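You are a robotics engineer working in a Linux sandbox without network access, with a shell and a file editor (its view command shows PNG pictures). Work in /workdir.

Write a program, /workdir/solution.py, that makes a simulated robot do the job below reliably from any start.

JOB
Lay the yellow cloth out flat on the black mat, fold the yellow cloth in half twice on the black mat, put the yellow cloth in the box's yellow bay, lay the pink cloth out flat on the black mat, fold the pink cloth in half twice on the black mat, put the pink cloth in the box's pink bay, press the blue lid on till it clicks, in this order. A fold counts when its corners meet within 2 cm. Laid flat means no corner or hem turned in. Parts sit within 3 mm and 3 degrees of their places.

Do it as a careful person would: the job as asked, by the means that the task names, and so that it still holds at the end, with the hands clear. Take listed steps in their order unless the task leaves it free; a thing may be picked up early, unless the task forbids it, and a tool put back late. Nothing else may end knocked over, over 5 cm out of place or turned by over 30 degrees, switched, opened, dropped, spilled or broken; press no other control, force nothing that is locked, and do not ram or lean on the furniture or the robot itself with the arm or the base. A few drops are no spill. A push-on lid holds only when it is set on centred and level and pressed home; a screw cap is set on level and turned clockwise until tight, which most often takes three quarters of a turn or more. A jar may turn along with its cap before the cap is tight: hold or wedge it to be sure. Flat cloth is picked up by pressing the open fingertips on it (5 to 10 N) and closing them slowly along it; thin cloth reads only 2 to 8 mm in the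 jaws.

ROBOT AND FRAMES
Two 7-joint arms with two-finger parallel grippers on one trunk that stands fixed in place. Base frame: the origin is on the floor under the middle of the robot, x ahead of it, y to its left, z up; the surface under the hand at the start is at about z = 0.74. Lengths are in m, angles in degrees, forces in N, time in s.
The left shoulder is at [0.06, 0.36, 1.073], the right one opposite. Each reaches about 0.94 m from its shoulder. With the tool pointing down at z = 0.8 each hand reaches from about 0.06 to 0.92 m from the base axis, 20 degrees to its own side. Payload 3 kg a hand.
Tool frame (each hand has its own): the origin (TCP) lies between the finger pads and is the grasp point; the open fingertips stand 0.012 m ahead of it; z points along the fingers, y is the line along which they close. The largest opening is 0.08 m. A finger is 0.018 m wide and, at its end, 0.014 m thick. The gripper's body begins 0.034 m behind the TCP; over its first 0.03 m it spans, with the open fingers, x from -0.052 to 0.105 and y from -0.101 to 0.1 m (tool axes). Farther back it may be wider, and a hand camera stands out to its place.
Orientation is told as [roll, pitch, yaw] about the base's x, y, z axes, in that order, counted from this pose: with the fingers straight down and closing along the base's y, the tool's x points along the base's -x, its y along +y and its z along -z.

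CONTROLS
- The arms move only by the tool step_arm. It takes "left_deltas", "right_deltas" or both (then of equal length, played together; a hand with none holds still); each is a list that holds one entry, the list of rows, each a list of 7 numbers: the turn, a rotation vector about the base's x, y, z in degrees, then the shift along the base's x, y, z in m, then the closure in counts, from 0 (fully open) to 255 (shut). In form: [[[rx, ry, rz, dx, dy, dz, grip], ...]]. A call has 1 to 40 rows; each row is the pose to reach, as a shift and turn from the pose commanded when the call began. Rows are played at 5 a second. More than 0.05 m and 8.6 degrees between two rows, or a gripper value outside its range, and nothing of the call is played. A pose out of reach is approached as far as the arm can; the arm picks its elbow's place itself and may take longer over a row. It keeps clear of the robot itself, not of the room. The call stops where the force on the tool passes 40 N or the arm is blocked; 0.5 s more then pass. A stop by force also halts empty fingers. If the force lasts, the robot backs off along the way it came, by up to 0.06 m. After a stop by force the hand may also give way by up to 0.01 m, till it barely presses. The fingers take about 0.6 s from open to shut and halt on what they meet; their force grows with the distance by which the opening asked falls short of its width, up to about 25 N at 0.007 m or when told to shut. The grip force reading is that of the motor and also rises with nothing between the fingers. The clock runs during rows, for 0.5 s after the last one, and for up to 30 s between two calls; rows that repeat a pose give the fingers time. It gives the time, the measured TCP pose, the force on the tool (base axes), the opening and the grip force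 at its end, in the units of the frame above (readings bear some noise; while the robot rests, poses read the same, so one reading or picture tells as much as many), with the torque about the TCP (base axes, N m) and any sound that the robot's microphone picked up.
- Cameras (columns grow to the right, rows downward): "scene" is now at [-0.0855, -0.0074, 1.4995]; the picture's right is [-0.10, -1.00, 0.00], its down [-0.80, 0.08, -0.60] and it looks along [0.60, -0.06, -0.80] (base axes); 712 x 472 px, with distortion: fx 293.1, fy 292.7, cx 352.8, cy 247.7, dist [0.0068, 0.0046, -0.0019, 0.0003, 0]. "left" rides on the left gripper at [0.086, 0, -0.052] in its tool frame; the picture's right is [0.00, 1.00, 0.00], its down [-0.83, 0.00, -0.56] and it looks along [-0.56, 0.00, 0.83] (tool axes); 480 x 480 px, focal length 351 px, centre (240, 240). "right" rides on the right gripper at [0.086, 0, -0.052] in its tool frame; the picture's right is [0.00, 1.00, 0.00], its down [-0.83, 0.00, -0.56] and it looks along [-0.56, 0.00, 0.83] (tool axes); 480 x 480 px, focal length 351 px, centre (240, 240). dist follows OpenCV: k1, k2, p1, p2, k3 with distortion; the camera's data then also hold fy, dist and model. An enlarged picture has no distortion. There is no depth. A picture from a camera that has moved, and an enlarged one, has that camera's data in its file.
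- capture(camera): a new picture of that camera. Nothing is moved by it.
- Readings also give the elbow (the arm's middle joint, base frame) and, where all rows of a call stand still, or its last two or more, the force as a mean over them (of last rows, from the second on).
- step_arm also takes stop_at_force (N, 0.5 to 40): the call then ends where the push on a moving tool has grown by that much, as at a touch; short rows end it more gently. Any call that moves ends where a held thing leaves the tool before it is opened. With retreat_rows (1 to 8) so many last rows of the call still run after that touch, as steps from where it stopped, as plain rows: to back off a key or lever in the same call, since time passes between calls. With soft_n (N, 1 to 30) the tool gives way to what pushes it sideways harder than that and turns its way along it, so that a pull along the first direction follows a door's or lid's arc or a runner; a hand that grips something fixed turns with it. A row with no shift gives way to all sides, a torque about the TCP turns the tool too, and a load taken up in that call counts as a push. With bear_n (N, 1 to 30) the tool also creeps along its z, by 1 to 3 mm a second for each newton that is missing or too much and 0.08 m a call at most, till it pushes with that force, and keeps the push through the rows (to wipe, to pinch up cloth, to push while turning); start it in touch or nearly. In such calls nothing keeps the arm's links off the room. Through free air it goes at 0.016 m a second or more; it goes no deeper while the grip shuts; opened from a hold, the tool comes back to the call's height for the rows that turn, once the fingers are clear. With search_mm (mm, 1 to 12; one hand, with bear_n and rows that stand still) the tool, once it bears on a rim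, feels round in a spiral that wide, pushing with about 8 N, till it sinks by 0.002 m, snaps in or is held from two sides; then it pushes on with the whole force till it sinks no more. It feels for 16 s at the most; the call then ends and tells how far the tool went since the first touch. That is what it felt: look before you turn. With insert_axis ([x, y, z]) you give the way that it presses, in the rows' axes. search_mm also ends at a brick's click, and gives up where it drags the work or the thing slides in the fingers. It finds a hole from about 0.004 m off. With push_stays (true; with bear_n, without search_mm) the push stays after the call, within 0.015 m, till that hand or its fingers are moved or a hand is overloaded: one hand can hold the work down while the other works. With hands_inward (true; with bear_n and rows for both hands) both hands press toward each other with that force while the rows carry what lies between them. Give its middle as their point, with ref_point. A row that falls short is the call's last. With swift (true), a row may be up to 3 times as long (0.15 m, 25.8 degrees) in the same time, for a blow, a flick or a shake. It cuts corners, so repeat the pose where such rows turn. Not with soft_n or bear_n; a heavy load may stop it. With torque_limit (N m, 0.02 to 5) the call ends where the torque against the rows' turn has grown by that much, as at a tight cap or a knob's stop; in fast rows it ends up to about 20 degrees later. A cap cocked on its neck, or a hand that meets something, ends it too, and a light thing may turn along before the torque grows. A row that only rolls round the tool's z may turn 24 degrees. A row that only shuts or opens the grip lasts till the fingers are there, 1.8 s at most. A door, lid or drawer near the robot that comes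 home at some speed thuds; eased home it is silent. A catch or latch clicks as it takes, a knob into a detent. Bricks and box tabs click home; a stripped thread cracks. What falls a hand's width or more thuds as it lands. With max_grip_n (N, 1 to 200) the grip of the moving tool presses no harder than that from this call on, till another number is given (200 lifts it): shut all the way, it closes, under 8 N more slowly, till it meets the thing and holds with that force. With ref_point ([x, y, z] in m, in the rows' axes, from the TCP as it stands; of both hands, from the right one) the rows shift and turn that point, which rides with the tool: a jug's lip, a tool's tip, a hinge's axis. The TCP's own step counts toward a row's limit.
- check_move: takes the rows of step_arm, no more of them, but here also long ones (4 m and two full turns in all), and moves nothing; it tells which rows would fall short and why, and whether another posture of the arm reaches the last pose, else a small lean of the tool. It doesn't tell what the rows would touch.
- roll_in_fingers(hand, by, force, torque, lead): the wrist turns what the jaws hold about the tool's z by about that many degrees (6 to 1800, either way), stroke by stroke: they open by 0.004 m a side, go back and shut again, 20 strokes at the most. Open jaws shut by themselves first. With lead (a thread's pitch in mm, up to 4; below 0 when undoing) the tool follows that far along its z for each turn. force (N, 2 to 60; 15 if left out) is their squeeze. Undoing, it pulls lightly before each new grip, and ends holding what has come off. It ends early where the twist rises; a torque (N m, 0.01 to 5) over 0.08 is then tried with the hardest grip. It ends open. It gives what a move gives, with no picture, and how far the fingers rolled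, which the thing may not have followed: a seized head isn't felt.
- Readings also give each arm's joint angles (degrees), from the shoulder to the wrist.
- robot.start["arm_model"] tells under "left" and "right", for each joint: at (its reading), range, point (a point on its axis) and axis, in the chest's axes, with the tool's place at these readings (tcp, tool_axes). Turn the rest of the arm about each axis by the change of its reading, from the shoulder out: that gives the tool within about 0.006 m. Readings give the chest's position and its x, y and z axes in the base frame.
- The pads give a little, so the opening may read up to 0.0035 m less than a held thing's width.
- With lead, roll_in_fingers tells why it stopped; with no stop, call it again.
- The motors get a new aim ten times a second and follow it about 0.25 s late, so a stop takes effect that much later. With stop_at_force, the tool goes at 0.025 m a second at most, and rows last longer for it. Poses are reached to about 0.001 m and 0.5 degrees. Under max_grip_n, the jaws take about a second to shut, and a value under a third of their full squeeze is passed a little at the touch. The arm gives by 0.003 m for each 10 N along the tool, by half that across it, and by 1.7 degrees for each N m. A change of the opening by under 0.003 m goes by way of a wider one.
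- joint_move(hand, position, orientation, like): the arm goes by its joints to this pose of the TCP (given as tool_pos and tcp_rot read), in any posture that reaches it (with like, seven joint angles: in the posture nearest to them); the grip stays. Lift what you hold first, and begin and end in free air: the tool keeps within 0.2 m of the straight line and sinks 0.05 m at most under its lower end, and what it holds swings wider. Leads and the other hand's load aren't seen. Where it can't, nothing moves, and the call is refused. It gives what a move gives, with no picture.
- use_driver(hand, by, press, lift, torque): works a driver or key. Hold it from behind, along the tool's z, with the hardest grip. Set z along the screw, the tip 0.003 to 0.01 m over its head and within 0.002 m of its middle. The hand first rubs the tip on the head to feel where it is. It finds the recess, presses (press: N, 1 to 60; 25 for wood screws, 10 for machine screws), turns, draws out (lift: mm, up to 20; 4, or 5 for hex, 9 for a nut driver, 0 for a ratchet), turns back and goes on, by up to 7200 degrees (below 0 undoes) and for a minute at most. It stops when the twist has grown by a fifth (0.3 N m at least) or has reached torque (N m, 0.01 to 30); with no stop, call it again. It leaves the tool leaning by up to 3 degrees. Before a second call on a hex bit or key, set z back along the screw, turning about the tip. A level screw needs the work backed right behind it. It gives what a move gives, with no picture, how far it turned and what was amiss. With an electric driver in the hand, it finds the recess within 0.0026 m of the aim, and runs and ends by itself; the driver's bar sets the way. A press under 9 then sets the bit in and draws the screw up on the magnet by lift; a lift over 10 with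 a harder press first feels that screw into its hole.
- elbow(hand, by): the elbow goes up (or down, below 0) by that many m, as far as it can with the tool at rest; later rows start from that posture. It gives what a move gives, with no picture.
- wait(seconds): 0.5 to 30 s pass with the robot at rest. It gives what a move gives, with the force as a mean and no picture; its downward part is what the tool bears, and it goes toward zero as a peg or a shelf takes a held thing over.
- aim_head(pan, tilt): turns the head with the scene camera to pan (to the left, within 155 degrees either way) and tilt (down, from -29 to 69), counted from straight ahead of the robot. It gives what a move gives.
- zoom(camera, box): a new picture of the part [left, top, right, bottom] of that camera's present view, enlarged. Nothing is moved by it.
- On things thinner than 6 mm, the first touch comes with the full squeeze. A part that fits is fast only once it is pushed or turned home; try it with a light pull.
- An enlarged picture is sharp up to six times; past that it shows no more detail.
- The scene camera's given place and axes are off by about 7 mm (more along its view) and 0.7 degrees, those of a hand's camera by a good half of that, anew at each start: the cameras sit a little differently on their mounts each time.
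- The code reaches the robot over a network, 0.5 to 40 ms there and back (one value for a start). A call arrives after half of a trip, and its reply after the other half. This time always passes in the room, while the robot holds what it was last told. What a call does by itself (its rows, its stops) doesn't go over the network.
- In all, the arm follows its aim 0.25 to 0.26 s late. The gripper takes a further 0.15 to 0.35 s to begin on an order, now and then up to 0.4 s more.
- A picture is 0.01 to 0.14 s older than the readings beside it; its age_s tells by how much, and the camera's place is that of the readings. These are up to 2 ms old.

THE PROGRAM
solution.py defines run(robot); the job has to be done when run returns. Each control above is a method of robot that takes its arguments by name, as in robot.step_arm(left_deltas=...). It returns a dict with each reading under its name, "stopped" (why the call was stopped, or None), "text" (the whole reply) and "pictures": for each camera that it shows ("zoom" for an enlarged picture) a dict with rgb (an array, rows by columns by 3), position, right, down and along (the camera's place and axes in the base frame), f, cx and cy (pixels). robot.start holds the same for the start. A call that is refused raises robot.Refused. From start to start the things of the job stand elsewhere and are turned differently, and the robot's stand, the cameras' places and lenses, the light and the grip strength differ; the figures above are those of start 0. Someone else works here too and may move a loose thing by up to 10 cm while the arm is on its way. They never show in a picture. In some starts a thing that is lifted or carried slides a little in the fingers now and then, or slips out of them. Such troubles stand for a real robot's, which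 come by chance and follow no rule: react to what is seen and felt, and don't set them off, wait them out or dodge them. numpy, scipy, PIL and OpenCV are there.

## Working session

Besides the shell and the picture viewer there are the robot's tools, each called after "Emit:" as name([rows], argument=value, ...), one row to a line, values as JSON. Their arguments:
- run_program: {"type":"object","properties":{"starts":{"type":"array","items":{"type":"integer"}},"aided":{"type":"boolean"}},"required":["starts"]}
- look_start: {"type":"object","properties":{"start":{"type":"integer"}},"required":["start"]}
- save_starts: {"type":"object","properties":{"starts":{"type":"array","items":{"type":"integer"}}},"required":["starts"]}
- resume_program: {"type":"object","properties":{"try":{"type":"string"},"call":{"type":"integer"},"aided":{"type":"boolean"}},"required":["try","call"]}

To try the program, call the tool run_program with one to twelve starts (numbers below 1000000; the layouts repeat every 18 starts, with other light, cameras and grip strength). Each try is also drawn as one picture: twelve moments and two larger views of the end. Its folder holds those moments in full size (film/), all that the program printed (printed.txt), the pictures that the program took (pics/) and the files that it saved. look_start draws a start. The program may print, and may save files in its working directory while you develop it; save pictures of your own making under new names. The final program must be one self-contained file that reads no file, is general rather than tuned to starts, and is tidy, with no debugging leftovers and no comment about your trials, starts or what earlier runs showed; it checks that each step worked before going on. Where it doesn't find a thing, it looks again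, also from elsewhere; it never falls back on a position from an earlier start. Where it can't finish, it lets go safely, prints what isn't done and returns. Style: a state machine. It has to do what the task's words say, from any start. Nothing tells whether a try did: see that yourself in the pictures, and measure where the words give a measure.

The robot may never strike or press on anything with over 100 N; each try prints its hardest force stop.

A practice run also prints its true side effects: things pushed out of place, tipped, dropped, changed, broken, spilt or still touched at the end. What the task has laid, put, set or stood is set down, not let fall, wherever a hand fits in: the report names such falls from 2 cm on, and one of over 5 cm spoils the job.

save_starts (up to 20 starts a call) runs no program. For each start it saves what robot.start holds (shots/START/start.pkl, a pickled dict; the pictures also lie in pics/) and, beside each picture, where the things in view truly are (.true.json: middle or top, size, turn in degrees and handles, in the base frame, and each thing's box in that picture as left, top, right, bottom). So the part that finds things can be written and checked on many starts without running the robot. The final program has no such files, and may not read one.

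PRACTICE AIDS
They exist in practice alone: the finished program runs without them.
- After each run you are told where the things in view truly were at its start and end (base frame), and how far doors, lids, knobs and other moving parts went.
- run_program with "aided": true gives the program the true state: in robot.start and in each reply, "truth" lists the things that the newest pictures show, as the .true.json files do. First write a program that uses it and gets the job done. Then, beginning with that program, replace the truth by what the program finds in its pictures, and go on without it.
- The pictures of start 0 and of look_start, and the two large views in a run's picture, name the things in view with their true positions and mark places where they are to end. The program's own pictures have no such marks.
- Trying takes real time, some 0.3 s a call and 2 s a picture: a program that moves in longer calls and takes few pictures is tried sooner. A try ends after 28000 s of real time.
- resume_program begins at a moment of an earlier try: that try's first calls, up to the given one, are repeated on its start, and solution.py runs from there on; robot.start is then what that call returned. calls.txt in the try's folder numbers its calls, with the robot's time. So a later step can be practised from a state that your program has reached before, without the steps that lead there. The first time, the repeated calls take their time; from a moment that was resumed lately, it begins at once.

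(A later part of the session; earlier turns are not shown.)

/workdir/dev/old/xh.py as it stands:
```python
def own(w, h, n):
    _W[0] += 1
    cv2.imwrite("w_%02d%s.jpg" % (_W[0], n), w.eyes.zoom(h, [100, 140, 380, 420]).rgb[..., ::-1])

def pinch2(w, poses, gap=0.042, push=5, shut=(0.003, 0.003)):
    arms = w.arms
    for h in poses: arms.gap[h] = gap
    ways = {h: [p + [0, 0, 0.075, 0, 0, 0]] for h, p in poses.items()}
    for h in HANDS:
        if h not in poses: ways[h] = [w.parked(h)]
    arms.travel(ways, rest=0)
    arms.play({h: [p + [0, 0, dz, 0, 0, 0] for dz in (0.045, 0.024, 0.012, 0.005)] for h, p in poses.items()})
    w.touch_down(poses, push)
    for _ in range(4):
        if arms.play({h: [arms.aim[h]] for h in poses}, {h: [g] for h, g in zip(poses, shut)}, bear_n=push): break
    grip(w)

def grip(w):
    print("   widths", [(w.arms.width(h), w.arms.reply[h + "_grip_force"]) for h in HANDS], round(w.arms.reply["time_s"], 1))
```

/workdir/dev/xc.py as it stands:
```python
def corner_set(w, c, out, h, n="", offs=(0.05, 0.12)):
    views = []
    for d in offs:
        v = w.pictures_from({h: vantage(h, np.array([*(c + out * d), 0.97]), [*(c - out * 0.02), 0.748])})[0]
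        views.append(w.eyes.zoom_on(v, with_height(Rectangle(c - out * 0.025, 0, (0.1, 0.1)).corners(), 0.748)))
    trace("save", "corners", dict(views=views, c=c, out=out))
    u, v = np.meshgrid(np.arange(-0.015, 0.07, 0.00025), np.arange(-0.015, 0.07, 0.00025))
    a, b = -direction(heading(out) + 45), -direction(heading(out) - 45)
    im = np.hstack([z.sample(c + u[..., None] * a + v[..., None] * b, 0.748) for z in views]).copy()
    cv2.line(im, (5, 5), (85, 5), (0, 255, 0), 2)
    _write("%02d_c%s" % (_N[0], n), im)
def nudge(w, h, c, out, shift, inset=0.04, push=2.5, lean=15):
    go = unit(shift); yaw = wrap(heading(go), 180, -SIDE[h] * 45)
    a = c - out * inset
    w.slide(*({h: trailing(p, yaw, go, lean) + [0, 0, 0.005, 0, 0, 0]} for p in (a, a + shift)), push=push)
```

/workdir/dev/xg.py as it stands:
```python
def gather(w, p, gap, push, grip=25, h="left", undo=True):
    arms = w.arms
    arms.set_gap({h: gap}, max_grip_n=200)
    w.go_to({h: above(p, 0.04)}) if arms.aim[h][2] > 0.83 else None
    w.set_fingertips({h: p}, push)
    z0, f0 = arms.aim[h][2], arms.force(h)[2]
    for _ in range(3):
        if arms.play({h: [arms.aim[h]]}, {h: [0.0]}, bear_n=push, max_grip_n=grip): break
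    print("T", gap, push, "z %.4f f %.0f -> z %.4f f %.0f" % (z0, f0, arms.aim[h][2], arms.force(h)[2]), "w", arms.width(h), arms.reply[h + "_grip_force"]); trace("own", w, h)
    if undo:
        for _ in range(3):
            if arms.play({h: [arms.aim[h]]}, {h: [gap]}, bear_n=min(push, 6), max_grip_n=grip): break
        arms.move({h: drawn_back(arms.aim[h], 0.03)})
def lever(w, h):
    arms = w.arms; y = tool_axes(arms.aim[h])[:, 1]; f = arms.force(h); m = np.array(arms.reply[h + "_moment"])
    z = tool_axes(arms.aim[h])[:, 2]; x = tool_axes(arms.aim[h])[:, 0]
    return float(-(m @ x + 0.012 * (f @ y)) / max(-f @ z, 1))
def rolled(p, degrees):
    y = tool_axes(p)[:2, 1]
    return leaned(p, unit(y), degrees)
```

```bash
cd /workdir/runs; grep -n -B7 "^scooped" 137_start102/printed.txt | grep -v saved | sed -E 's/L \[.* R \[/R [/' | cut -c1-200 | head -120
```

```text
112-STATE fold_again 1 t 155
113-   . t=159.4 r385 R [0.584, -0.1, 1.048] [24, 18, 0] F[0, -1, 0] w0.0372 g0 e[0.2, -0.3, 1.36] j33 {'max_grip_n': 200} 
114-   . t=161.2 r386 R [0.732, -0.05, 0.82] [4, 0, 50] F[0, -1, -1] w0.0372 g0 e[0.33, -0.21, 1.19] j15 {'swift': True} 
115-   . t=162.6 r388 R [0.733, -0.052, 0.759] [4, 0, 50] F[0, 0, 0] w0.0372 g0 e[0.34, -0.21, 1.16] j16  
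116-   . t=163.7 r391 R [0.733, -0.052, 0.756] [4, 0, 49] F[-4, -2, 4] w0.0368 g0 e[0.34, -0.21, 1.15] j16 {'bear_n': 6} 
117-   . t=166.3 r399 R [0.724, -0.043, 0.756] [4, 0, 50] F[0, -1, 4] w0.0123 g0 e[0.33, -0.2, 1.16] j16 {'bear_n': 6, 'max_grip_n': 200} 
118-   . t=167.9 r404 R [0.724, -0.043, 0.756] [4, 0, 49] F[0, -3, 7] w0.0052 g18 e[0.33, -0.2, 1.16] j16 {'bear_n': 6, 'max_grip_n': 18} 
119:scooped 0.0052
--
148-outline [0.6555, -0.2543, 0.7763, 0.0634, 0.0075, -0.1631] [24, 24, 24, 15]
149-   . t=197.6 r472 R [0.685, -0.258, 1.047] [1, 31, 0] F[0, 0, 0] w0.0491 g0 e[0.33, -0.3, 1.25] j16 {'max_grip_n': 200} 
150-   . t=199.2 r474 R [0.628, 0.036, 0.821] [4, 1, 51] F[0, 0, -1] w0.0491 g0 e[0.28, -0.19, 1.24] j10 {'swift': True} 
151-   . t=200.6 r476 R [0.628, 0.037, 0.758] [4, 0, 51] F[0, 1, -1] w0.0491 g0 e[0.3, -0.18, 1.2] j11  
152-   . t=201.7 r479 R [0.628, 0.037, 0.757] [3, 0, 51] F[-1, -1, 5] w0.0491 g0 e[0.3, -0.18, 1.2] j11 {'bear_n': 6} 
153-   . t=204.0 r487 R [0.614, 0.049, 0.757] [3, 0, 51] F[4, -2, 5] w0.0122 g6 e[0.29, -0.17, 1.21] j11 {'bear_n': 6, 'max_grip_n': 200} 
154-   . t=205.1 r490 R [0.614, 0.05, 0.757] [4, 0, 51] F[3, -1, 6] w0.0087 g21 e[0.3, -0.17, 1.21] j11 {'bear_n': 6, 'max_grip_n': 18} 
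155:scooped 0.0087
--
425-STATE fold_again 1 t 574
426-   . t=577.6 r1232 R [0.587, -0.098, 1.046] [24, 18, 0] F[0, 0, 0] w0.0368 g0 e[0.2, -0.29, 1.36] j34 {'max_grip_n': 200} 
427-   . t=579.4 r1234 R [0.735, -0.054, 0.821] [4, 0, 50] F[-1, 0, -1] w0.0368 g0 e[0.33, -0.21, 1.19] j16 {'swift': True} 
428-   . t=580.7 r1235 R [0.734, -0.053, 0.76] [4, 0, 50] F[-1, 1, 1] w0.0368 g0 e[0.34, -0.2, 1.16] j17  
429-   . t=581.8 r1237 R [0.734, -0.053, 0.756] [3, 0, 50] F[-3, -1, 6] w0.0364 g0 e[0.34, -0.21, 1.15] j17 {'bear_n': 6} 
430-   . t=584.6 r1243 R [0.724, -0.043, 0.756] [4, 0, 50] F[0, 0, 6] w0.0117 g0 e[0.33, -0.2, 1.16] j17 {'bear_n': 6, 'max_grip_n': 200} 
431-   . t=586.3 r1246 R [0.723, -0.042, 0.756] [4, 0, 50] F[-3, 0, 8] w0.0029 g18 e[0.33, -0.2, 1.16] j17 {'bear_n': 6, 'max_grip_n': 18} 
432:scooped 0.0029
--
443-STATE fold_again 2 t 593
444-   . t=597.4 r1264 R [0.586, -0.101, 1.046] [24, 18, 0] F[1, 0, 1] w0.0373 g0 e[0.2, -0.3, 1.36] j32 {'max_grip_n': 200} 
445-   . t=599.1 r1265 R [0.739, -0.068, 0.817] [3, 0, 48] F[-2, 0, -1] w0.0373 g0 e[0.33, -0.22, 1.19] j16 {'swift': True} 
446-   . t=600.5 r1267 R [0.741, -0.068, 0.756] [3, 0, 48] F[1, 0, 1] w0.0373 g0 e[0.34, -0.21, 1.15] j16  
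447-   . t=601.6 r1269 R [0.741, -0.068, 0.756] [3, 0, 48] F[1, -1, 4] w0.0373 g0 e[0.34, -0.21, 1.16] j16 {'bear_n': 6} 
448-   . t=603.7 r1273 R [0.731, -0.06, 0.756] [3, 0, 47] F[2, -2, 4] w0.0114 g1 e[0.33, -0.21, 1.16] j16 {'bear_n': 6, 'max_grip_n': 200} 
449-   . t=605.0 r1276 R [0.731, -0.06, 0.756] [4, 0, 48] F[1, -3, 5] w0.0027 g43 e[0.34, -0.21, 1.16] j16 {'bear_n': 6, 'max_grip_n': 18} 
450:scooped 0.0027
--
525-STATE fold_again 3 t 700
526-   . t=703.9 r1451 R [0.584, -0.101, 1.047] [24, 18, 0] F[0, 1, 0] w0.0372 g0 e[0.2, -0.3, 1.36] j33 {'max_grip_n': 200} 
527-   . t=705.6 r1452 R [0.729, -0.051, 0.822] [4, 0, 50] F[0, 0, 0] w0.0372 g0 e[0.32, -0.21, 1.2] j16 {'swift': True} 
528-   . t=706.9 r1452 R [0.73, -0.052, 0.758] [4, 0, 49] F[1, 0, 0] w0.0372 g0 e[0.34, -0.21, 1.15] j18  
529-   . t=708.0 r1453 R [0.73, -0.052, 0.756] [4, 0, 49] F[-3, -2, 5] w0.0369 g0 e[0.33, -0.21, 1.16] j18 {'bear_n': 6} 
530-   . t=710.8 r1458 R [0.721, -0.044, 0.756] [4, 0, 49] F[1, -1, 6] w0.0126 g4 e[0.33, -0.2, 1.16] j18 {'bear_n': 6, 'max_grip_n': 200} 
531-   . t=713.0 r1462 R [0.719, -0.039, 0.759] [4, 0, 50] F[0, 5, 9] w0.0031 g16 e[0.33, -0.2, 1.17] j18 {'bear_n': 6, 'max_grip_n': 18} 
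532:scooped 0.0031
--
543-STATE fold_again 4 t 720
544-   . t=723.9 r1477 R [0.583, -0.104, 1.043] [24, 19, 0] F[0, 0, 0] w0.0365 g0 e[0.2, -0.3, 1.36] j33 {'max_grip_n': 200} 
545-   . t=726.2 r1479 R [0.734, -0.067, 0.819] [4, 1, 47] F[1, 0, 1] w0.0365 g0 e[0.32, -0.21, 1.2] j17 {'swift': True} 
546-   . t=727.5 r1480 R [0.738, -0.067, 0.756] [3, 1, 47] F[0, 0, 2] w0.0363 g0 e[0.34, -0.21, 1.16] j18  
547-   . t=728.6 r1482 R [0.738, -0.067, 0.756] [3, 0, 47] F[-1, -1, 4] w0.0367 g0 e[0.34, -0.21, 1.16] j18 {'bear_n': 6} 
548-   . t=730.7 r1485 R [0.729, -0.058, 0.756] [3, 0, 47] F[4, -2, 5] w0.0117 g1 e[0.33, -0.2, 1.16] j18 {'bear_n': 6, 'max_grip_n': 200} 
549-   . t=733.0 r1490 R [0.728, -0.058, 0.756] [3, 0, 47] F[2, -3, 5] w0.0028 g19 e[0.33, -0.2, 1.16] j18 {'bear_n': 6, 'max_grip_n': 18} 
550:scooped 0.0028
--
617-STATE fold_again 5 t 817
618-   . t=820.4 r1642 R [0.584, -0.099, 1.05] [24, 18, 0] F[0, 0, 0] w0.0368 g0 e[0.2, -0.3, 1.36] j33 {'max_grip_n': 200} 
619-   . t=822.7 r1643 R [0.737, -0.056, 0.826] [4, 0, 50] F[0, 0, 1] w0.0368 g0 e[0.33, -0.22, 1.19] j15 {'swift': True} 
620-   . t=824.8 r1645 R [0.736, -0.056, 0.76] [4, 0, 50] F[0, 1, 0] w0.0368 g0 e[0.34, -0.21, 1.15] j17  
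621-   . t=825.9 r1646 R [0.736, -0.056, 0.756] [3, 0, 50] F[-3, -1, 7] w0.0366 g0 e[0.34, -0.21, 1.15] j17 {'bear_n': 6} 
622-   . t=828.4 r1651 R [0.726, -0.047, 0.756] [4, 0, 50] F[0, 0, 2] w0.0116 g0 e[0.33, -0.21, 1.16] j17 {'bear_n': 6, 'max_grip_n': 200} STOP:stopped in row 6 (right hand): the held thing left the t
623-   . t=829.7 r1653 R [0.728, -0.046, 0.76] [4, 0, 50] F[2, 1, 8] w0.0039 g18 e[0.33, -0.2, 1.16] j17 {'bear_n': 6, 'max_grip_n': 18} 
624:scooped 0.0039
--
635-STATE fold_again 6 t 838
636-   . t=842.5 r1671 R [0.584, -0.097, 1.042] [24, 19, 0] F[0, 0, 0] w0.0371 g0 e[0.2, -0.3, 1.36] j33 {'max_grip_n': 200} 
637-   . t=844.2 r1672 R [0.736, -0.063, 0.821] [4, 1, 47] F[0, 0, 0] w0.0371 g0 e[0.33, -0.22, 1.19] j16 {'swift': True} 
638-   . t=845.5 r1673 R [0.738, -0.066, 0.756] [4, 0, 47] F[-1, 0, 1] w0.0373 g0 e[0.34, -0.21, 1.16] j16  
639-   . t=846.6 r1675 R [0.738, -0.066, 0.756] [3, 0, 47] F[-3, -1, 6] w0.0371 g0 e[0.34, -0.21, 1.15] j16 {'bear_n': 6} 
640-   . t=848.7 r1679 R [0.728, -0.057, 0.756] [4, 1, 46] F[2, -2, 5] w0.0111 g0 e[0.33, -0.21, 1.16] j16 {'bear_n': 6, 'max_grip_n': 200} 
641-   . t=850.0 r1682 R [0.728, -0.057, 0.756] [4, 0, 46] F[0, 0, 6] w0.0035 g21 e[0.33, -0.21, 1.16] j17 {'bear_n': 6, 'max_grip_n': 18} 
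642:scooped 0.0035
--
653-STATE fold_again 7 t 856
654-   . t=860.5 r1699 R [0.586, -0.1, 1.05] [24, 18, 1] F[1, 0, 0] w0.0372 g0 e[0.2, -0.3, 1.36] j32 {'max_grip_n': 200} 
655-   . t=862.9 r1700 R [0.754, -0.08, 0.82] [3, 0, 47] F[1, 0, 0] w0.0372 g0 e[0.34, -0.22, 1.18] j14 {'swift': True} 
656-   . t=864.9 r1703 R [0.751, -0.078, 0.758] [3, 0, 47] F[0, 0, 0] w0.0372 g0 e[0.35, -0.22, 1.15] j15  
657-   . t=866.0 r1704 R [0.751, -0.078, 0.756] [3, 0, 47] F[-4, 0, 5] w0.0368 g0 e[0.35, -0.22, 1.15] j14 {'bear_n': 6} 
658-   . t=868.2 r1708 R [0.742, -0.07, 0.756] [3, 0, 47] F[2, -2, 5] w0.0107 g0 e[0.34, -0.22, 1.15] j15 {'bear_n': 6, 'max_grip_n': 200} 
659-   . t=869.7 r1711 R [0.742, -0.069, 0.756] [3, 0, 47] F[3, -2, 6] w0.0036 g16 e[0.34, -0.22, 1.15] j15 {'bear_n': 6, 'max_grip_n': 18} 
660:scooped 0.0036
--
736-STATE fold_again 8 t 967
737-   . t=970.7 r1870 R [0.585, -0.101, 1.049] [24, 18, 0] F[0, 0, 1] w0.0368 g0 e[0.2, -0.31, 1.36] j31 {'max_grip_n': 200} 
738-   . t=972.4 r1871 R [0.734, -0.055, 0.827] [4, 0, 48] F[-1, 0, 0] w0.0368 g0 e[0.33, -0.23, 1.2] j9 {'swift': True} 
739-   . t=973.7 r1872 R [0.736, -0.055, 0.759] [4, 0, 47] F[1, 0, 0] w0.0368 g0 e[0.35, -0.22, 1.15] j9  
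740-   . t=974.9 r1873 R [0.736, -0.055, 0.756] [3, 0, 47] F[-1, -2, 6] w0.0368 g0 e[0.34, -0.22, 1.16] j9 {'bear_n': 6} 
741-   . t=976.8 r1877 R [0.726, -0.045, 0.756] [4, 0, 47] F[3, -2, 4] w0.0115 g0 e[0.34, -0.22, 1.16] j9 {'bear_n': 6, 'max_grip_n': 200} 
742-   . t=978.1 r1879 R [0.725, -0.044, 0.756] [4, 0, 48] F[-2, -1, 6] w0.0029 g22 e[0.34, -0.22, 1.16] j9 {'bear_n': 6, 'max_grip_n': 18} 
743:scooped 0.0029
--
754-STATE fold_again 9 t 985
755-   . t=988.1 r1895 R [0.588, -0.102, 1.045] [24, 18, 0] F[0, -1, 0] w0.0370 g0 e[0.21, -0.31, 1.36] j30 {'max_grip_n': 200} 
756-   . t=989.8 r1896 R [0.744, -0.07, 0.822] [4, 0, 44] F[0, 0, 0] w0.0370 g0 e[0.34, -0.23, 1.19] j9 {'swift': True} 
757-   . t=991.1 r1897 R [0.742, -0.066, 0.757] [4, 0, 44] F[0, 0, -1] w0.0370 g0 e[0.35, -0.23, 1.16] j9  
758-   . t=992.2 r1899 R [0.743, -0.066, 0.756] [3, 0, 44] F[-5, -1, 7] w0.0365 g0 e[0.35, -0.23, 1.15] j9 {'bear_n': 6} 
759-   . t=994.3 r1903 R [0.735, -0.057, 0.756] [3, 0, 44] F[1, -3, 6] w0.0109 g0 e[0.34, -0.23, 1.16] j9 {'bear_n': 6, 'max_grip_n': 200} 
760-   . t=996.3 r1908 R [0.734, -0.056, 0.756] [3, 0, 44] F[1, -2, 6] w0.0033 g18 e[0.34, -0.22, 1.16] j9 {'bear_n': 6, 'max_grip_n': 18} 
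761:scooped 0.0033
--
826-STATE fold_again 10 t 1078
827-   . t=1082.1 r2044 R [0.587, -0.101, 1.049] [24, 18, 0] F[-1, -1, 0] w0.0374 g0 e[0.2, -0.31, 1.36] j30 {'max_grip_n': 200} 
828-   . t=1084.4 r2045 R [0.734, -0.055, 0.821] [4, 0, 50] F[0, 0, 0] w0.0374 g0 e[0.34, -0.24, 1.2] j5 {'swift': True} 
829-   . t=1085.8 r2046 R [0.732, -0.054, 0.756] [4, 0, 50] F[0, 0, 0] w0.0374 g1 e[0.35, -0.23, 1.16] j5  
830-   . t=1086.9 r2047 R [0.732, -0.054, 0.756] [4, 0, 50] F[-3, -2, 6] w0.0370 g0 e[0.35, -0.23, 1.16] j5 {'bear_n': 6} 
831-   . t=1089.7 r2052 R [0.721, -0.045, 0.756] [4, 0, 50] F[-1, 0, 6] w0.0120 g1 e[0.34, -0.23, 1.17] j5 {'bear_n': 6, 'max_grip_n': 200} 
832-   . t=1091.2 r2054 R [0.722, -0.045, 0.756] [4, 0, 50] F[2, -2, 6] w0.0059 g18 e[0.34, -0.23, 1.17] j5 {'bear_n': 6, 'max_grip_n': 18} 
833:scooped 0.0059
--
862-outline [0.6564, -0.2543, 0.7763, 0.1029, 0.4796, -0.0123] [24, 24, 24, 12]
863-   . t=1125.4 r2103 R [0.682, -0.256, 1.049] [1, 31, 0] F[0, 0, 0] w0.0486 g0 e[0.32, -0.31, 1.26] j10 {'max_grip_n': 200} 
864-   . t=1127.7 r2104 R [0.622, 0.032, 0.821] [4, 0, 50] F[0, 0, 0] w0.0486 g0 e[0.3, -0.22, 1.25] j-0 {'swift': True} 
865-   . t=1129.0 r2106 R [0.624, 0.033, 0.757] [4, 0, 50] F[0, 0, 0] w0.0486 g0 e[0.31, -0.2, 1.21] j-1  
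866-   . t=1130.1 r2108 R [0.624, 0.033, 0.756] [3, 0, 49] F[-3, -2, 6] w0.0485 g0 e[0.31, -0.2, 1.21] j-1 {'bear_n': 6} 
867-   . t=1132.8 r2115 R [0.61, 0.046, 0.757] [4, 0, 50] F[2, -3, 6] w0.0127 g5 e[0.31, -0.2, 1.21] j-1 {'bear_n': 6, 'max_grip_n': 200} 
868-   . t=1133.8 r2118 R [0.61, 0.046, 0.757] [4, 0, 49] F[0, -3, 9] w0.0110 g16 e[0.31, -0.2, 1.21] j-1 {'bear_n': 6, 'max_grip_n': 18} 
869:scooped 0.011
```

```bash
cd /workdir/runs; for f in $(grep -l "^scooped" */printed.txt); do echo -n "$(dirname $f): "; awk '/^STATE/{s=$2} /^scooped/{printf "%s:%s ", substr(s,1,4), $2*1000}' $f; echo; done | cut -c1-220; cd ../dev; wc -l e3*.py e4*.py e5*.py xc.py xg.py xs.py | tr '\n' ' '
```

```text
031_start1: :4.2 
034_start1: :3.6 
035_start1: :10.3 
036_start1: :3.2 
037_start1: :3.2 
038_start1: :3.7 
042_start0: stow:6.4 stow:3.1 
043_start1: :3.5 
052_start1: :6.7 
053_start1: :5.7 
054_start1: :3.1 
055_start1: :3 
056_start1: :9.4 
075_start22: stow:2.4 
078_start1: :2.8 
079_start1: :7.6 
081_start19: stow:3.2 
082_start1: :3 
083_start1: :0.1 
084_start1: :2.4 
085_start1: :5.3 
086_start1: :2.3 
087_start1: :2.9 
088_start1: :3.8 :4.8 :10.1 :4.4 
089_start1: :8.4 
090_start1: :7 
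091_start1: :8.6 
092_start1: :6.8 
093_start1: fold:9.1 stow:5.9 
094_start1: :6.6 :3.9 
095_start1: :6.4 :6.3 
096_start1: :5.9 :10.2 
097_start1: :5.9 :13.9 
098_start1: :8.4 :5 
099_start1: :6.2 :12.4 
100_start1: :6.2 :3.5 
101_start1: :6.1 :10.6 
102_start1: :6.2 :2.2 
103_start1: :7.6 :3 
104_start1: :5.2 :3.1 
105_start1: :3.4 
106_start1: :6.2 :6.6 
107_start1: :5.8 :11.3 
108_start1: :6 :8 
119_start100: fold:10.7 fold:8.9 stow:9.8 fold:3 fold:10 stow:7.2 
119_start101: fold:4.1 
121_start1: :5.4 :4.3 
122_start1: :3 :3 :9.3 :5.1 
123_start1: :3.5 :4 :10.3 :8.8 
124_start1: :6.9 
125_start1: :4.4 
126_start1: :3.7 
127_start1: :3.1 
129_start1: :9.1 
130_start1: :10.2 
131_start1: :10.2 
132_start1: :10.7 
133_start1: :3.5 
134_start1: fold:5 stow:9.6 
137_start102: fold:5.2 stow:8.7 fold:2.9 fold:2.7 fold:3.1 fold:2.8 fold:3.9 fold:3.5 fold:3.6 fold:2.9 fold:3.3 fold:5.9 stow:11 
137_start103: fold:3.2 fold:3.7 fold:3.5 fold:3.3 fold:10.3 stow:4.4 fold:5.9 stow:4.2 
    9 e30.py    41 e31.py     5 e32.py    19 e33.py     5 e34.py    16 e35.py    22 e36.py     8 e37.py    22 e38.py    20 e39.py    20 e40.py     6 e41.py     3 e42.py     7 e43.py     7 e44.py     8 e45.py    23 e46.py    17 e47.py    21 e48.py    12 e49.py    23 e50.py     4 e51.py    24 e52.py     7 e53.py    17 e54.py    33 e55.py     5 e56.py     4 e57.py     6 e58.py    25 e59.py    15 xc.py    20 xg.py    81 xs.py   555 total 
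```

```bash
cd /workdir/dev; cat xc.py xg.py xs.py | cut -c1-210; sed -n 30,80p xh.py | cut -c1-210
```

```text
def corner_set(w, c, out, h, n="", offs=(0.05, 0.12)):
    views = []
    for d in offs:
        v = w.pictures_from({h: vantage(h, np.array([*(c + out * d), 0.97]), [*(c - out * 0.02), 0.748])})[0]
        views.append(w.eyes.zoom_on(v, with_height(Rectangle(c - out * 0.025, 0, (0.1, 0.1)).corners(), 0.748)))
    trace("save", "corners", dict(views=views, c=c, out=out))
    u, v = np.meshgrid(np.arange(-0.015, 0.07, 0.00025), np.arange(-0.015, 0.07, 0.00025))
    a, b = -direction(heading(out) + 45), -direction(heading(out) - 45)
    im = np.hstack([z.sample(c + u[..., None] * a + v[..., None] * b, 0.748) for z in views]).copy()
    cv2.line(im, (5, 5), (85, 5), (0, 255, 0), 2)
    _write("%02d_c%s" % (_N[0], n), im)
def nudge(w, h, c, out, shift, inset=0.04, push=2.5, lean=15):
    go = unit(shift); yaw = wrap(heading(go), 180, -SIDE[h] * 45)
    a = c - out * inset
    w.slide(*({h: trailing(p, yaw, go, lean) + [0, 0, 0.005, 0, 0, 0]} for p in (a, a + shift)), push=push)
def gather(w, p, gap, push, grip=25, h="left", undo=True):
    arms = w.arms
    arms.set_gap({h: gap}, max_grip_n=200)
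    w.go_to({h: above(p, 0.04)}) if arms.aim[h][2] > 0.83 else None
    w.set_fingertips({h: p}, push)
    z0, f0 = arms.aim[h][2], arms.force(h)[2]
    for _ in range(3):
        if arms.play({h: [arms.aim[h]]}, {h: [0.0]}, bear_n=push, max_grip_n=grip): break
    print("T", gap, push, "z %.4f f %.0f -> z %.4f f %.0f" % (z0, f0, arms.aim[h][2], arms.force(h)[2]), "w", arms.width(h), arms.reply[h + "_grip_force"]); trace("own", w, h)
    if undo:
        for _ in range(3):
            if arms.play({h: [arms.aim[h]]}, {h: [gap]}, bear_n=min(push, 6), max_grip_n=grip): break
        arms.move({h: drawn_back(arms.aim[h], 0.03)})
def lever(w, h):
    arms = w.arms; y = tool_axes(arms.aim[h])[:, 1]; f = arms.force(h); m = np.array(arms.reply[h + "_moment"])
    z = tool_axes(arms.aim[h])[:, 2]; x = tool_axes(arms.aim[h])[:, 0]
    return float(-(m @ x + 0.012 * (f @ y)) / max(-f @ z, 1))
def rolled(p, degrees):
    y = tool_axes(p)[:2, 1]
    return leaned(p, unit(y), degrees)
def scoop3(w, point, out, reach, lean, push=6):
    arms, gap = w.arms, reach + 0.007
    p = leaned(pose(point + out * (gap / 2 - reach), PINCH_Z + 0.003, wrap(heading(out) + 90, 180)), -out, lean)
    w.set_jaws({"right": gap}); w.go_to({"right": above(p, 0.07)}); w.set_fingertips({"right": p}, push)
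    print("@ lever %.0f" % (1000 * lever(w, "right")), arms.measured("right")[2:].round(4))
    w.work_jaws_along("right", 0.012, -out * (gap - 0.008) / 2, push)
    w.work_jaws(["right"], 0.0, push, 2 * CLOTH_GRIP_N)
    print("scooped", arms.width("right")); trace("own", w, "right")
def stow3(w, sight, colour, reach, lean, hang=0.115, look=True, side=0.0):
    arms = w.arms; box = w.table.box
    packet = Rectangle.around(sight.edge, SECOND_FOLD_YAW); out = -packet.axes[1]
    bay = bay_of(box, colour); course = -box.axes[1]
    scoop3(w, sight.edge_toward(packet.centre + side * packet.axes[0], out), out, reach, lean)
    held = arms.aim["right"]; yaw = held[5] + wrap(heading(course) - heading(out)); end = 0.068 - reach
    def at(along, z): return {"right": pose(bay.centre + course * along, FLOOR_Z + TIP + z, yaw)}
    def pic():
        if look: _W[0] += 1; _write("%02d_w%02d" % (_N[0], _W[0]), w.eyes.zoom("left", [100, 100, 380, 380]).rgb[::-1, ::-1])
    w.carry([{"right": pose(held[:2] - out * 0.01, PINCH_Z + 0.05, held[5])}, {"right": pose(held[:2] - out * 0.03, PINCH_Z + hang, held[5])}], step=0.025)
    w.carry([at(-0.13, hang)], step=0.03, rest=3); print("hang", arms.width("right"))
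    if look:
        eye = np.array([*(bay.centre + [-0.27, 0.2]), 0.90]); tgt = [*(bay.centre + [0, 0.06]), 0.79]
        arms.move({"left": [pose((0.35, 0.3), 1.05), aimed(eye, tgt, -40)]}, rest=2)
    pic()
    w.carry([at(*p) for p in ((-0.09, 0.105), (-0.06, 0.09), (-0.015, 0.065), (end - 0.012, 0.045))], step=0.025); pic()
    w.carry([at(*p) for p in ((end, 0.028), (end + 0.002, 0.012))], step=0.025); pic()
    arms.set_gap({"right": 0.02}); pic()
    arms.move({"right": [at(end + 0.018, 0.02)["right"], at(end + 0.022, 0.04)["right"], at(end + 0.04, 0.05)["right"], at(end + 0.04, 0.1)["right"]]}, step=0.015); pic()
def packet_ready(job, w):
    for _ in range(4):
        try: w.fold_strip(job.look()); break
        except Mishap as e: print(e)
    s = job.look(); trace("shape", "packet", s)
    r = Rectangle.around(s.edge, SECOND_FOLD_YAW); c = r.corners()[1]; out = unit(c - r.centre)
    nudge(w, "left", c, out, out * 0.012)
    corner_set(w, c, out, "left", "nudged", (0.05,))
    s = job.look(); trace("shape", "packet", s)
    return s
def scoop4(w, point, out, reach, stack, push, clear=0.006, shut=0.010, h="right", stride=0.005):
    arms, gap = w.arms, reach + clear; yaw = wrap(heading(out) + 90, 180)
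    def at(g, z): return leaned(pose(point + out * (g / 2 - reach), z, yaw), -out, math.degrees(stack / (g + 0.014)))
    w.set_jaws({h: gap}); p = at(gap, PINCH_Z + 0.001); w.go_to({h: above(p, 0.07)}); w.set_fingertips({h: p}, push)
    m = arms.measured(h); print("@ lever %.0f" % (1000 * lever(w, h)), "z %.4f" % m[2], "roll %.1f/%.1f" % (m[3], p[3]), "off %.1f" % (1000 * (m[:2] - p[:2]) @ out))
    gaps = list(np.linspace(gap, shut, round((gap - shut) / stride) + 1))
    arms.play({h: [at(g, m[2]) for g in gaps]}, {h: gaps[1:] + [shut]}, bear_n=push, max_grip_n=200)
    m = arms.measured(h); print("@ lever %.0f" % (1000 * lever(w, h)), "z %.4f" % m[2], "roll %.1f" % m[3], "w", arms.width(h), bool(arms.reply["stopped"]))
    w.work_jaws([h], 0.0, 4, 2 * CLOTH_GRIP_N)
    print("scooped", arms.width(h))
def fold4(job, w, reach, stack, push, side=0.0, over_by=0.002, **kw):
    arms = w.arms; sight = job.look(); strip = Rectangle.around(sight.edge, SECOND_FOLD_YAW); out = strip.axes[0]
    near, far = (sight.edge_toward(strip.centre + side * strip.axes[1], sense * out) for sense in (1, -1))
    radius, yaw = dist(near, far) / 2 - reach, wrap(heading(out) + 90, 180)
    def over(along, height, lean): return leaned(pose((near + far) / 2 - out * along, PINCH_Z + height, yaw), -out, lean)
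    scoop4(w, near, out, reach, stack, push, **kw)
    w.carry([{"right": over(a, z, 4)} for a, z in ((0.012 - radius, 0.022), (-0.4 * radius, 0.045))], step=0.02)
    v = w.eyes.capture("right"); trace("save", "lifted", dict(view=v, near=near, out=out)); _write("%02d_mid" % _N[0], v.rgb); print("mid", arms.width("right"))
    w.carry([{"right": over(a, z, 4)} for a, z in ((0.0, 0.05), (0.6 * radius, 0.04), (radius + over_by, 0.016))], step=0.02)
    arms.set_gap({"right": 0.045})
    arms.move({"right": [over(radius + a, z, 8) for a, z in ((0.035, 0.018), (0.06, 0.022), (0.065, 0.08))]}, step=0.015)
    s = job.look(); trace("shape", "packet", s); return s
def stow5(w, sight, colour, depth, gap, look=True, hang=0.165, sense=-1):
    arms = w.arms; box = w.table.box
    packet = Rectangle.around(sight.edge, SECOND_FOLD_YAW); tip = packet.corners()[3]; out = unit(tip - packet.centre)
    bay = bay_of(box, colour); course = direction(wrap(box.yaw, 180) - 90 + sense * 45)
    p = pose(tip - out * depth, PINCH_Z, wrap(heading(out), 180, 90))
    w.set_jaws({"right": gap}); w.go_to({"right": above(p, 0.07)}); w.set_fingertips({"right": p}); trace("own", w, "right")
    w.close_on_cloth(["right"]); trace("own", w, "right")
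    held = arms.aim["right"]; yaw = held[5] + wrap(heading(course) - heading(out)); end = 0.091 - depth
    def at(along, z): return {"right": pose(bay.centre + course * along, FLOOR_Z + TIP + z, yaw)}
    def pic():
        if look: _W[0] += 1; _write("%02d_w%02d" % (_N[0], _W[0]), w.eyes.zoom("left", [70, 70, 410, 410]).rgb[::-1, ::-1])
    w.carry([{"right": pose(held[:2] - out * 0.02, PINCH_Z + 0.08, held[5])}, {"right": pose(held[:2] - out * 0.05, PINCH_Z + hang + 0.01, held[5])}], step=0.025)
    w.carry([at(-0.15, hang)], step=0.03, rest=3); print("hang", arms.width("right"))
    if look:
        eye = np.array([*(bay.centre + [-0.29, 0.22]), 0.92]); tgt = [*(bay.centre + [0.02, 0.06]), 0.81]
        arms.move({"left": [pose((0.35, 0.3), 1.05), aimed(eye, tgt, -40)]}, rest=2)
    pic()
    w.carry([at(*p) for p in ((-0.11, 0.135), (-0.05, 0.095))], step=0.025); pic()
    w.carry([at(*p) for p in ((0.0, 0.07), (end - 0.015, 0.045))], step=0.025); pic()
    w.carry([at(*p) for p in ((end, 0.028), (end + 0.002, 0.012))], step=0.025); pic()
    arms.set_gap({"right": 0.03}); pic()
    w.lift_off(["right"]); pic()
            if arms.play({h: [arms.aim[h]]}, {h: [gap]}, bear_n=5, max_grip_n=200): break
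        arms.move({h: drawn_back(arms.aim[h], 0.03)}); wide_pic(w)
def strip_frame(job):
    sight = job.look(); hem, spine = sight.side_middles(FIRST_FOLD_YAW - 90); inward = unit(spine - hem)
    return hem - BEND_ALLOWANCE * perp(inward), inward
def ear_pic(job, c0, n=""):
    s = job.look(); c, depth = s.missing_corner(); print("EAR", n, c.round(3), round(depth, 4), is_flat(s))
    c0 = min(s.rectangle.corners(), key=lambda q: dist(q, c0)); out = unit(c0 - s.centre); _W[0] += 1
    _write("%02d_w%02d%s" % (_N[0], _W[0], n), s.views[1].from_above(Grid(c0 - out * 0.06, 0.07, 0.0004), MAT_Z + 0.003))
    return s, c, depth, unit(c - s.centre)
def rub(w, h, a, b, push=4, lean=0, turn=0):
    go = unit(b - a); yaw = wrap(heading(go) + turn, 180, -SIDE[h] * 45)
    w.slide(*({h: trailing(p, yaw, go, lean)} for p in (a, b)), push=push)
def lever(w, h):
    y = tool_axes(w.arms.aim[h])[:2, 1]
    return -float(np.array(w.arms.reply[h + "_moment"])[:2] @ perp(y)) / max(w.arms.force(h)[2], 1)
def watch(w, centre, az=50, d=0.26, elev=28):
    eye = np.array([*(centre + direction(az) * d * math.cos(math.radians(elev))), MAT_Z + d * math.sin(math.radians(elev))])
    return aimed(eye, [*centre, MAT_Z + 0.02], wrap(az + 180, 360, -45))
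def snap(w, n="", x=(0, 480), y=(170, 350)):
    _W[0] += 1; _write("%02d_w%02d%s" % (_N[0], _W[0], n), w.eyes.capture("left").rgb[::-1, ::-1][y[0]:y[1], x[0]:x[1]])
def scoop2(w, point, out, yaw, reach, lean, push=6, clear=0.007, h="right"):
    arms, gap = w.arms, reach + clear
    p = leaned(pose(point + out * (clear - gap / 2), PINCH_Z + 0.002, yaw), -out, lean)
    w.set_jaws({h: gap}); w.go_to({h: above(p, 0.07)}); w.set_fingertips({h: p}, push)
    start = arms.aim[h]; print("lever %.0f z %.4f" % (1000 * lever(w, h), start[2]), arms.force(h).round(), end=" ")
    for _ in range(3):
        gaps = [g for g in np.linspace(gap, 0, 7)[1:] if g < arms.width(h) - 0.002] or [0.0]
        rows = [start + [*(-out * (gap - g) / 2), 0, 0, 0, 0] for g in gaps]
        if arms.play({h: rows}, {h: gaps}, bear_n=push, max_grip_n=2 * CLOTH_GRIP_N): break
    arms.play({h: [arms.aim[h]] * 2}); print("scooped", arms.width(h))
```

```bash
cd /workdir/runs; for n in 078 079 082 083 084 085 086 087 088 089 090 091 092 124 125 126 127 128 129 130 131 132 133; do d=${n}_start1; echo "== $n $(grep -h '^scooped\|lever' $d/printed.txt | tr '\n' ';' | cut -c1-260)"; awk '/^def run\(robot\)/{n++; buf=""} {buf=buf"\n"$0; if (n>=1 && $0 ~ /^_run = run/) {print buf; exit}}' $d/solution.py | grep -i "scoop\|fold4\|fold_\|for .* in" | cut -c1-230 | head -4; done
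```

```text
== 078 scooped 0.0028;
    global SCOOP_REACH, SCOOP_LEAN
    SCOOP_REACH, SCOOP_LEAN = ((0.028, 10), (0.042, 8), (0.028, 13))[k]
== 079 scooped 0.0076;
    global SCOOP_REACH, SCOOP_LEAN
    SCOOP_REACH, SCOOP_LEAN = ((0.028, 10), (0.042, 8), (0.028, 13))[k]
== 082 scooped 0.003;
    r = Rectangle.around(s.edge, SECOND_FOLD_YAW); out = r.axes[0]; fw = -out
    w.scoop(near, out, yaw); snap(w); rown(w)
== 083 scooped 0.0001;
    global parked, SCOOP_REACH, SCOOP_LEAN
    SCOOP_REACH = v.get("reach", 0.036); SCOOP_LEAN = v.get("lean", 9)
    r = Rectangle.around(s.edge, SECOND_FOLD_YAW); out = r.axes[0]; fw = -out
    w.scoop(near + out * v.get("off", 0.0), out, yaw); snap(w, x=(0, 200))
== 084 scooped 0.0024;
    global parked, SCOOP_REACH, SCOOP_LEAN
    SCOOP_REACH = v.get("reach", 0.036); SCOOP_LEAN = v.get("lean", 9)
    r = Rectangle.around(s.edge, SECOND_FOLD_YAW); out = r.axes[0]; fw = -out
    w.scoop(near + out * v.get("off", 0.0), out, yaw); snap(w, x=(0, 200))
== 085 scooped 0.0053;
    global parked, SCOOP_REACH, SCOOP_LEAN
    SCOOP_REACH = v.get("reach", 0.036); SCOOP_LEAN = v.get("lean", 9)
    r = Rectangle.around(s.edge, SECOND_FOLD_YAW); out = r.axes[0]; fw = -out
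    w.scoop(near + out * v.get("off", 0.0), out, yaw); snap(w, x=(0, 200))
== 086 scooped 0.0023;
    global parked, SCOOP_REACH, SCOOP_LEAN
    SCOOP_REACH = v.get("reach", 0.036); SCOOP_LEAN = v.get("lean", 9)
    r = Rectangle.around(s.edge, SECOND_FOLD_YAW); out = r.axes[0]; fw = -out
    w.scoop(near + out * v.get("off", 0.0), out, yaw); snap(w, x=(0, 200))
== 087 scooped 0.0029;
    global parked, SCOOP_REACH, SCOOP_LEAN
    SCOOP_REACH = v.get("reach", 0.036); SCOOP_LEAN = v.get("lean", 9)
    r = Rectangle.around(s.edge, SECOND_FOLD_YAW); out = r.axes[0]; fw = -out
    w.scoop(near + out * v.get("off", 0.0), out, yaw); snap(w, x=(0, 200))
== 088 lever -33 z 0.7562 [-4. -1.  4.]    . t=307.4 r24 L [0.714, 0.118, 0.85] [0, -40, -130] F[0, 0, 0] w0.0795 g0 e[0.36, 0.32, 1.18] R [0.611, 0.018, 0.756] [4, 0, 50] F[2, 0, 4] w0.0125 g1 e[0.29, -0.19, 1.22] {'bear_n': 6, 'max_grip_n': 18} ;scooped 0.0038;leve
    for n, (reach, clear, lean) in enumerate(VAR[k]):
        r = Rectangle.around(s.edge, SECOND_FOLD_YAW); out = r.axes[0]
        scoop2(w, near, out, yaw, reach, lean, clear=clear); snap(w, x=(130, 350))
== 089 lever -30 z 0.7561 [-2. -2.  5.]    . t=306.1 r19 L [0.62, 0.173, 0.868] [0, -32, -130] F[0, 0, 0] w0.0795 g0 e[0.29, 0.3, 1.3] R [0.614, 0.015, 0.756] [4, 0, 50] F[3, -2, 5] w0.0084 g15 e[0.29, -0.18, 1.22] {'bear_n': 6, 'max_grip_n': 18} ;scooped 0.0084;
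    r = Rectangle.around(s.edge, SECOND_FOLD_YAW); out = r.axes[0]; fw = -out
    scoop2(w, near, out, yaw, reach, v.get("lean", 3.5)); snap(w, x=(0, 200))
== 090 lever -27 z 0.7561 [-3. -1.  5.]    . t=306.6 r18 L [0.624, 0.177, 0.868] [0, -32, -130] F[0, 0, 1] w0.0795 g0 e[0.29, 0.3, 1.3] R [0.62, 0.017, 0.756] [4, 0, 50] F[1, -1, 6] w0.0089 g3 e[0.29, -0.18, 1.22] {'bear_n': 6, 'max_grip_n': 18} ;scooped 0.007;
    r = Rectangle.around(s.edge, SECOND_FOLD_YAW); out = r.axes[0]; fw = -out
    scoop2(w, near, out, yaw, reach, v.get("lean", 3.5)); snap(w, x=(0, 200))
== 091 lever -35 z 0.7560 [-4. -4.  5.]    . t=306.4 r21 L [0.617, 0.169, 0.868] [0, -32, -130] F[0, 0, 0] w0.0795 g0 e[0.29, 0.3, 1.3] R [0.611, 0.011, 0.756] [4, 0, 50] F[1, -1, 7] w0.0114 g6 e[0.29, -0.18, 1.23] {'bear_n': 6, 'max_grip_n': 18} ;scooped 0.0086;
    r = Rectangle.around(s.edge, SECOND_FOLD_YAW); out = r.axes[0]; fw = -out
    scoop2(w, near, out, yaw, reach, v.get("lean", 3.5)); snap(w, x=(0, 200))
== 092 lever -26 z 0.7560 [-4. -2.  4.]    . t=306.3 r22 L [0.62, 0.173, 0.868] [0, -32, -130] F[0, 0, 0] w0.0795 g0 e[0.29, 0.3, 1.3] R [0.619, 0.01, 0.756] [4, 0, 50] F[1, 0, 7] w0.0068 g21 e[0.29, -0.18, 1.22] {'bear_n': 6, 'max_grip_n': 18} ;scooped 0.0068;
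    r = Rectangle.around(s.edge, SECOND_FOLD_YAW); out = r.axes[0]; fw = -out
    scoop2(w, near, out, yaw, reach, v.get("lean", 3.5)); snap(w, x=(0, 200))
== 124 @ lever -11 z 0.7555 roll 2.0/2.1 off 0.4;@ lever -16 z 0.7559 roll 4.7 w 0.0103 False;scooped 0.0069;
    fold4(job, w, *v)
== 125 @ lever -18 z 0.7553 roll 2.0/2.1 off 1.1;@ lever 15 z 0.7565 roll 3.7 w 0.0091 True;scooped 0.0044;
    fold4(job, w, *v)
== 126 @ lever -13 z 0.7554 roll 2.2/2.3 off 1.6;@ lever -1 z 0.7560 roll 4.6 w 0.0112 False;scooped 0.0037;
    fold4(job, w, *v)
== 127 @ lever -9 z 0.7554 roll 2.2/2.3 off 0.3;@ lever -0 z 0.7561 roll 4.6 w 0.011 False;scooped 0.0031;
    fold4(job, w, *v)
== 128 
== 129 scooped 0.0091;
== 130 scooped 0.0102;
== 131 scooped 0.0102;
== 132 scooped 0.0107;
== 133 scooped 0.0035;
```

```bash
cd /workdir/runs; grep RESTORE 137_start102/printed.txt 137_start103/printed.txt; head -3 137_start102/calls.txt | cut -c1-200; awk '{print $1,$2,$3,$4,$5,$6}' 137_start102/calls.txt | sed -n 100,145p | cut -c1-60 | tr '\n' '|'
```

```text
137_start102/printed.txt:RESTORE {'error': {'scene': [-0.0046, -0.0003, 0.00508, -0.00403, -0.00247, -0.00294], 'left': [0.00185, -0.00225, -0.00082, 0.00536, -0.00726, -0.00106], 'right': [0.00105, -0.0006, -0.0011, 0.00255, -0.00117, 0.00139]}, 'mat': [0.6455, 0.0202, -0.09], 'box': [0.6555, -0.2546, -0.09]}
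137_start103/printed.txt:RESTORE {'error': {'scene': [-0.0022, 0.00994, -0.00726, 0.00292, -0.00456, -0.00235], 'left': [-0.00019, 0.00157, 0.00076, -0.00598, 0.00129, 0.00475], 'right': [0.00368, 4e-05, 0.00995, 0.00042, -0.00735, -0.00408]}, 'mat': [0.5446, 0.0705, -0.12], 'box': [0.5538, -0.2037, -0.19]}
1 1.8 s step_arm
2 1.8 s capture
3 1.9 s capture
100 124.4 s step_arm  |101 127.7 s step_arm  |102 127.7 s capture  |103 127.8 s capture  |104 127.8 s zoom  |105 127.9 s zoom  |106 127.9 s zoom  |107 128.0 s zoom  |108 128.1 s zoom  |109 128.1 s zoom  |110 128.2 s zoom  |111 128.2 s zoom  |112 132.0 s step_arm  |113 133.8 s step_arm  |114 135.1 s step_arm  |115 136.2 s step_arm  |116 140.8 s step_arm  |117 141.9 s step_arm  |118 143.5 s step_arm  |119 146.6 s step_arm  |120 149.3 s step_arm  |121 150.5 s step_arm  |122 151.9 s step_arm  |123 155.1 s step_arm  |124 155.1 s capture  |125 155.1 s capture  |126 155.2 s zoom  |127 155.2 s zoom  |128 155.3 s zoom  |129 155.3 s zoom  |130 155.4 s zoom  |131 155.5 s zoom  |132 155.5 s zoom  |133 155.5 s zoom  |134 159.4 s step_arm  |135 161.2 s step_arm  |136 162.6 s step_arm  |137 163.7 s step_arm  |138 166.3 s step_arm  |139 167.9 s step_arm  |140 167.9 s zoom  |141 171.1 s step_arm  |142 172.4 s step_arm  |143 174.7 s step_arm  |144 176.6 s step_arm  |145 176.7 s capture  |
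```

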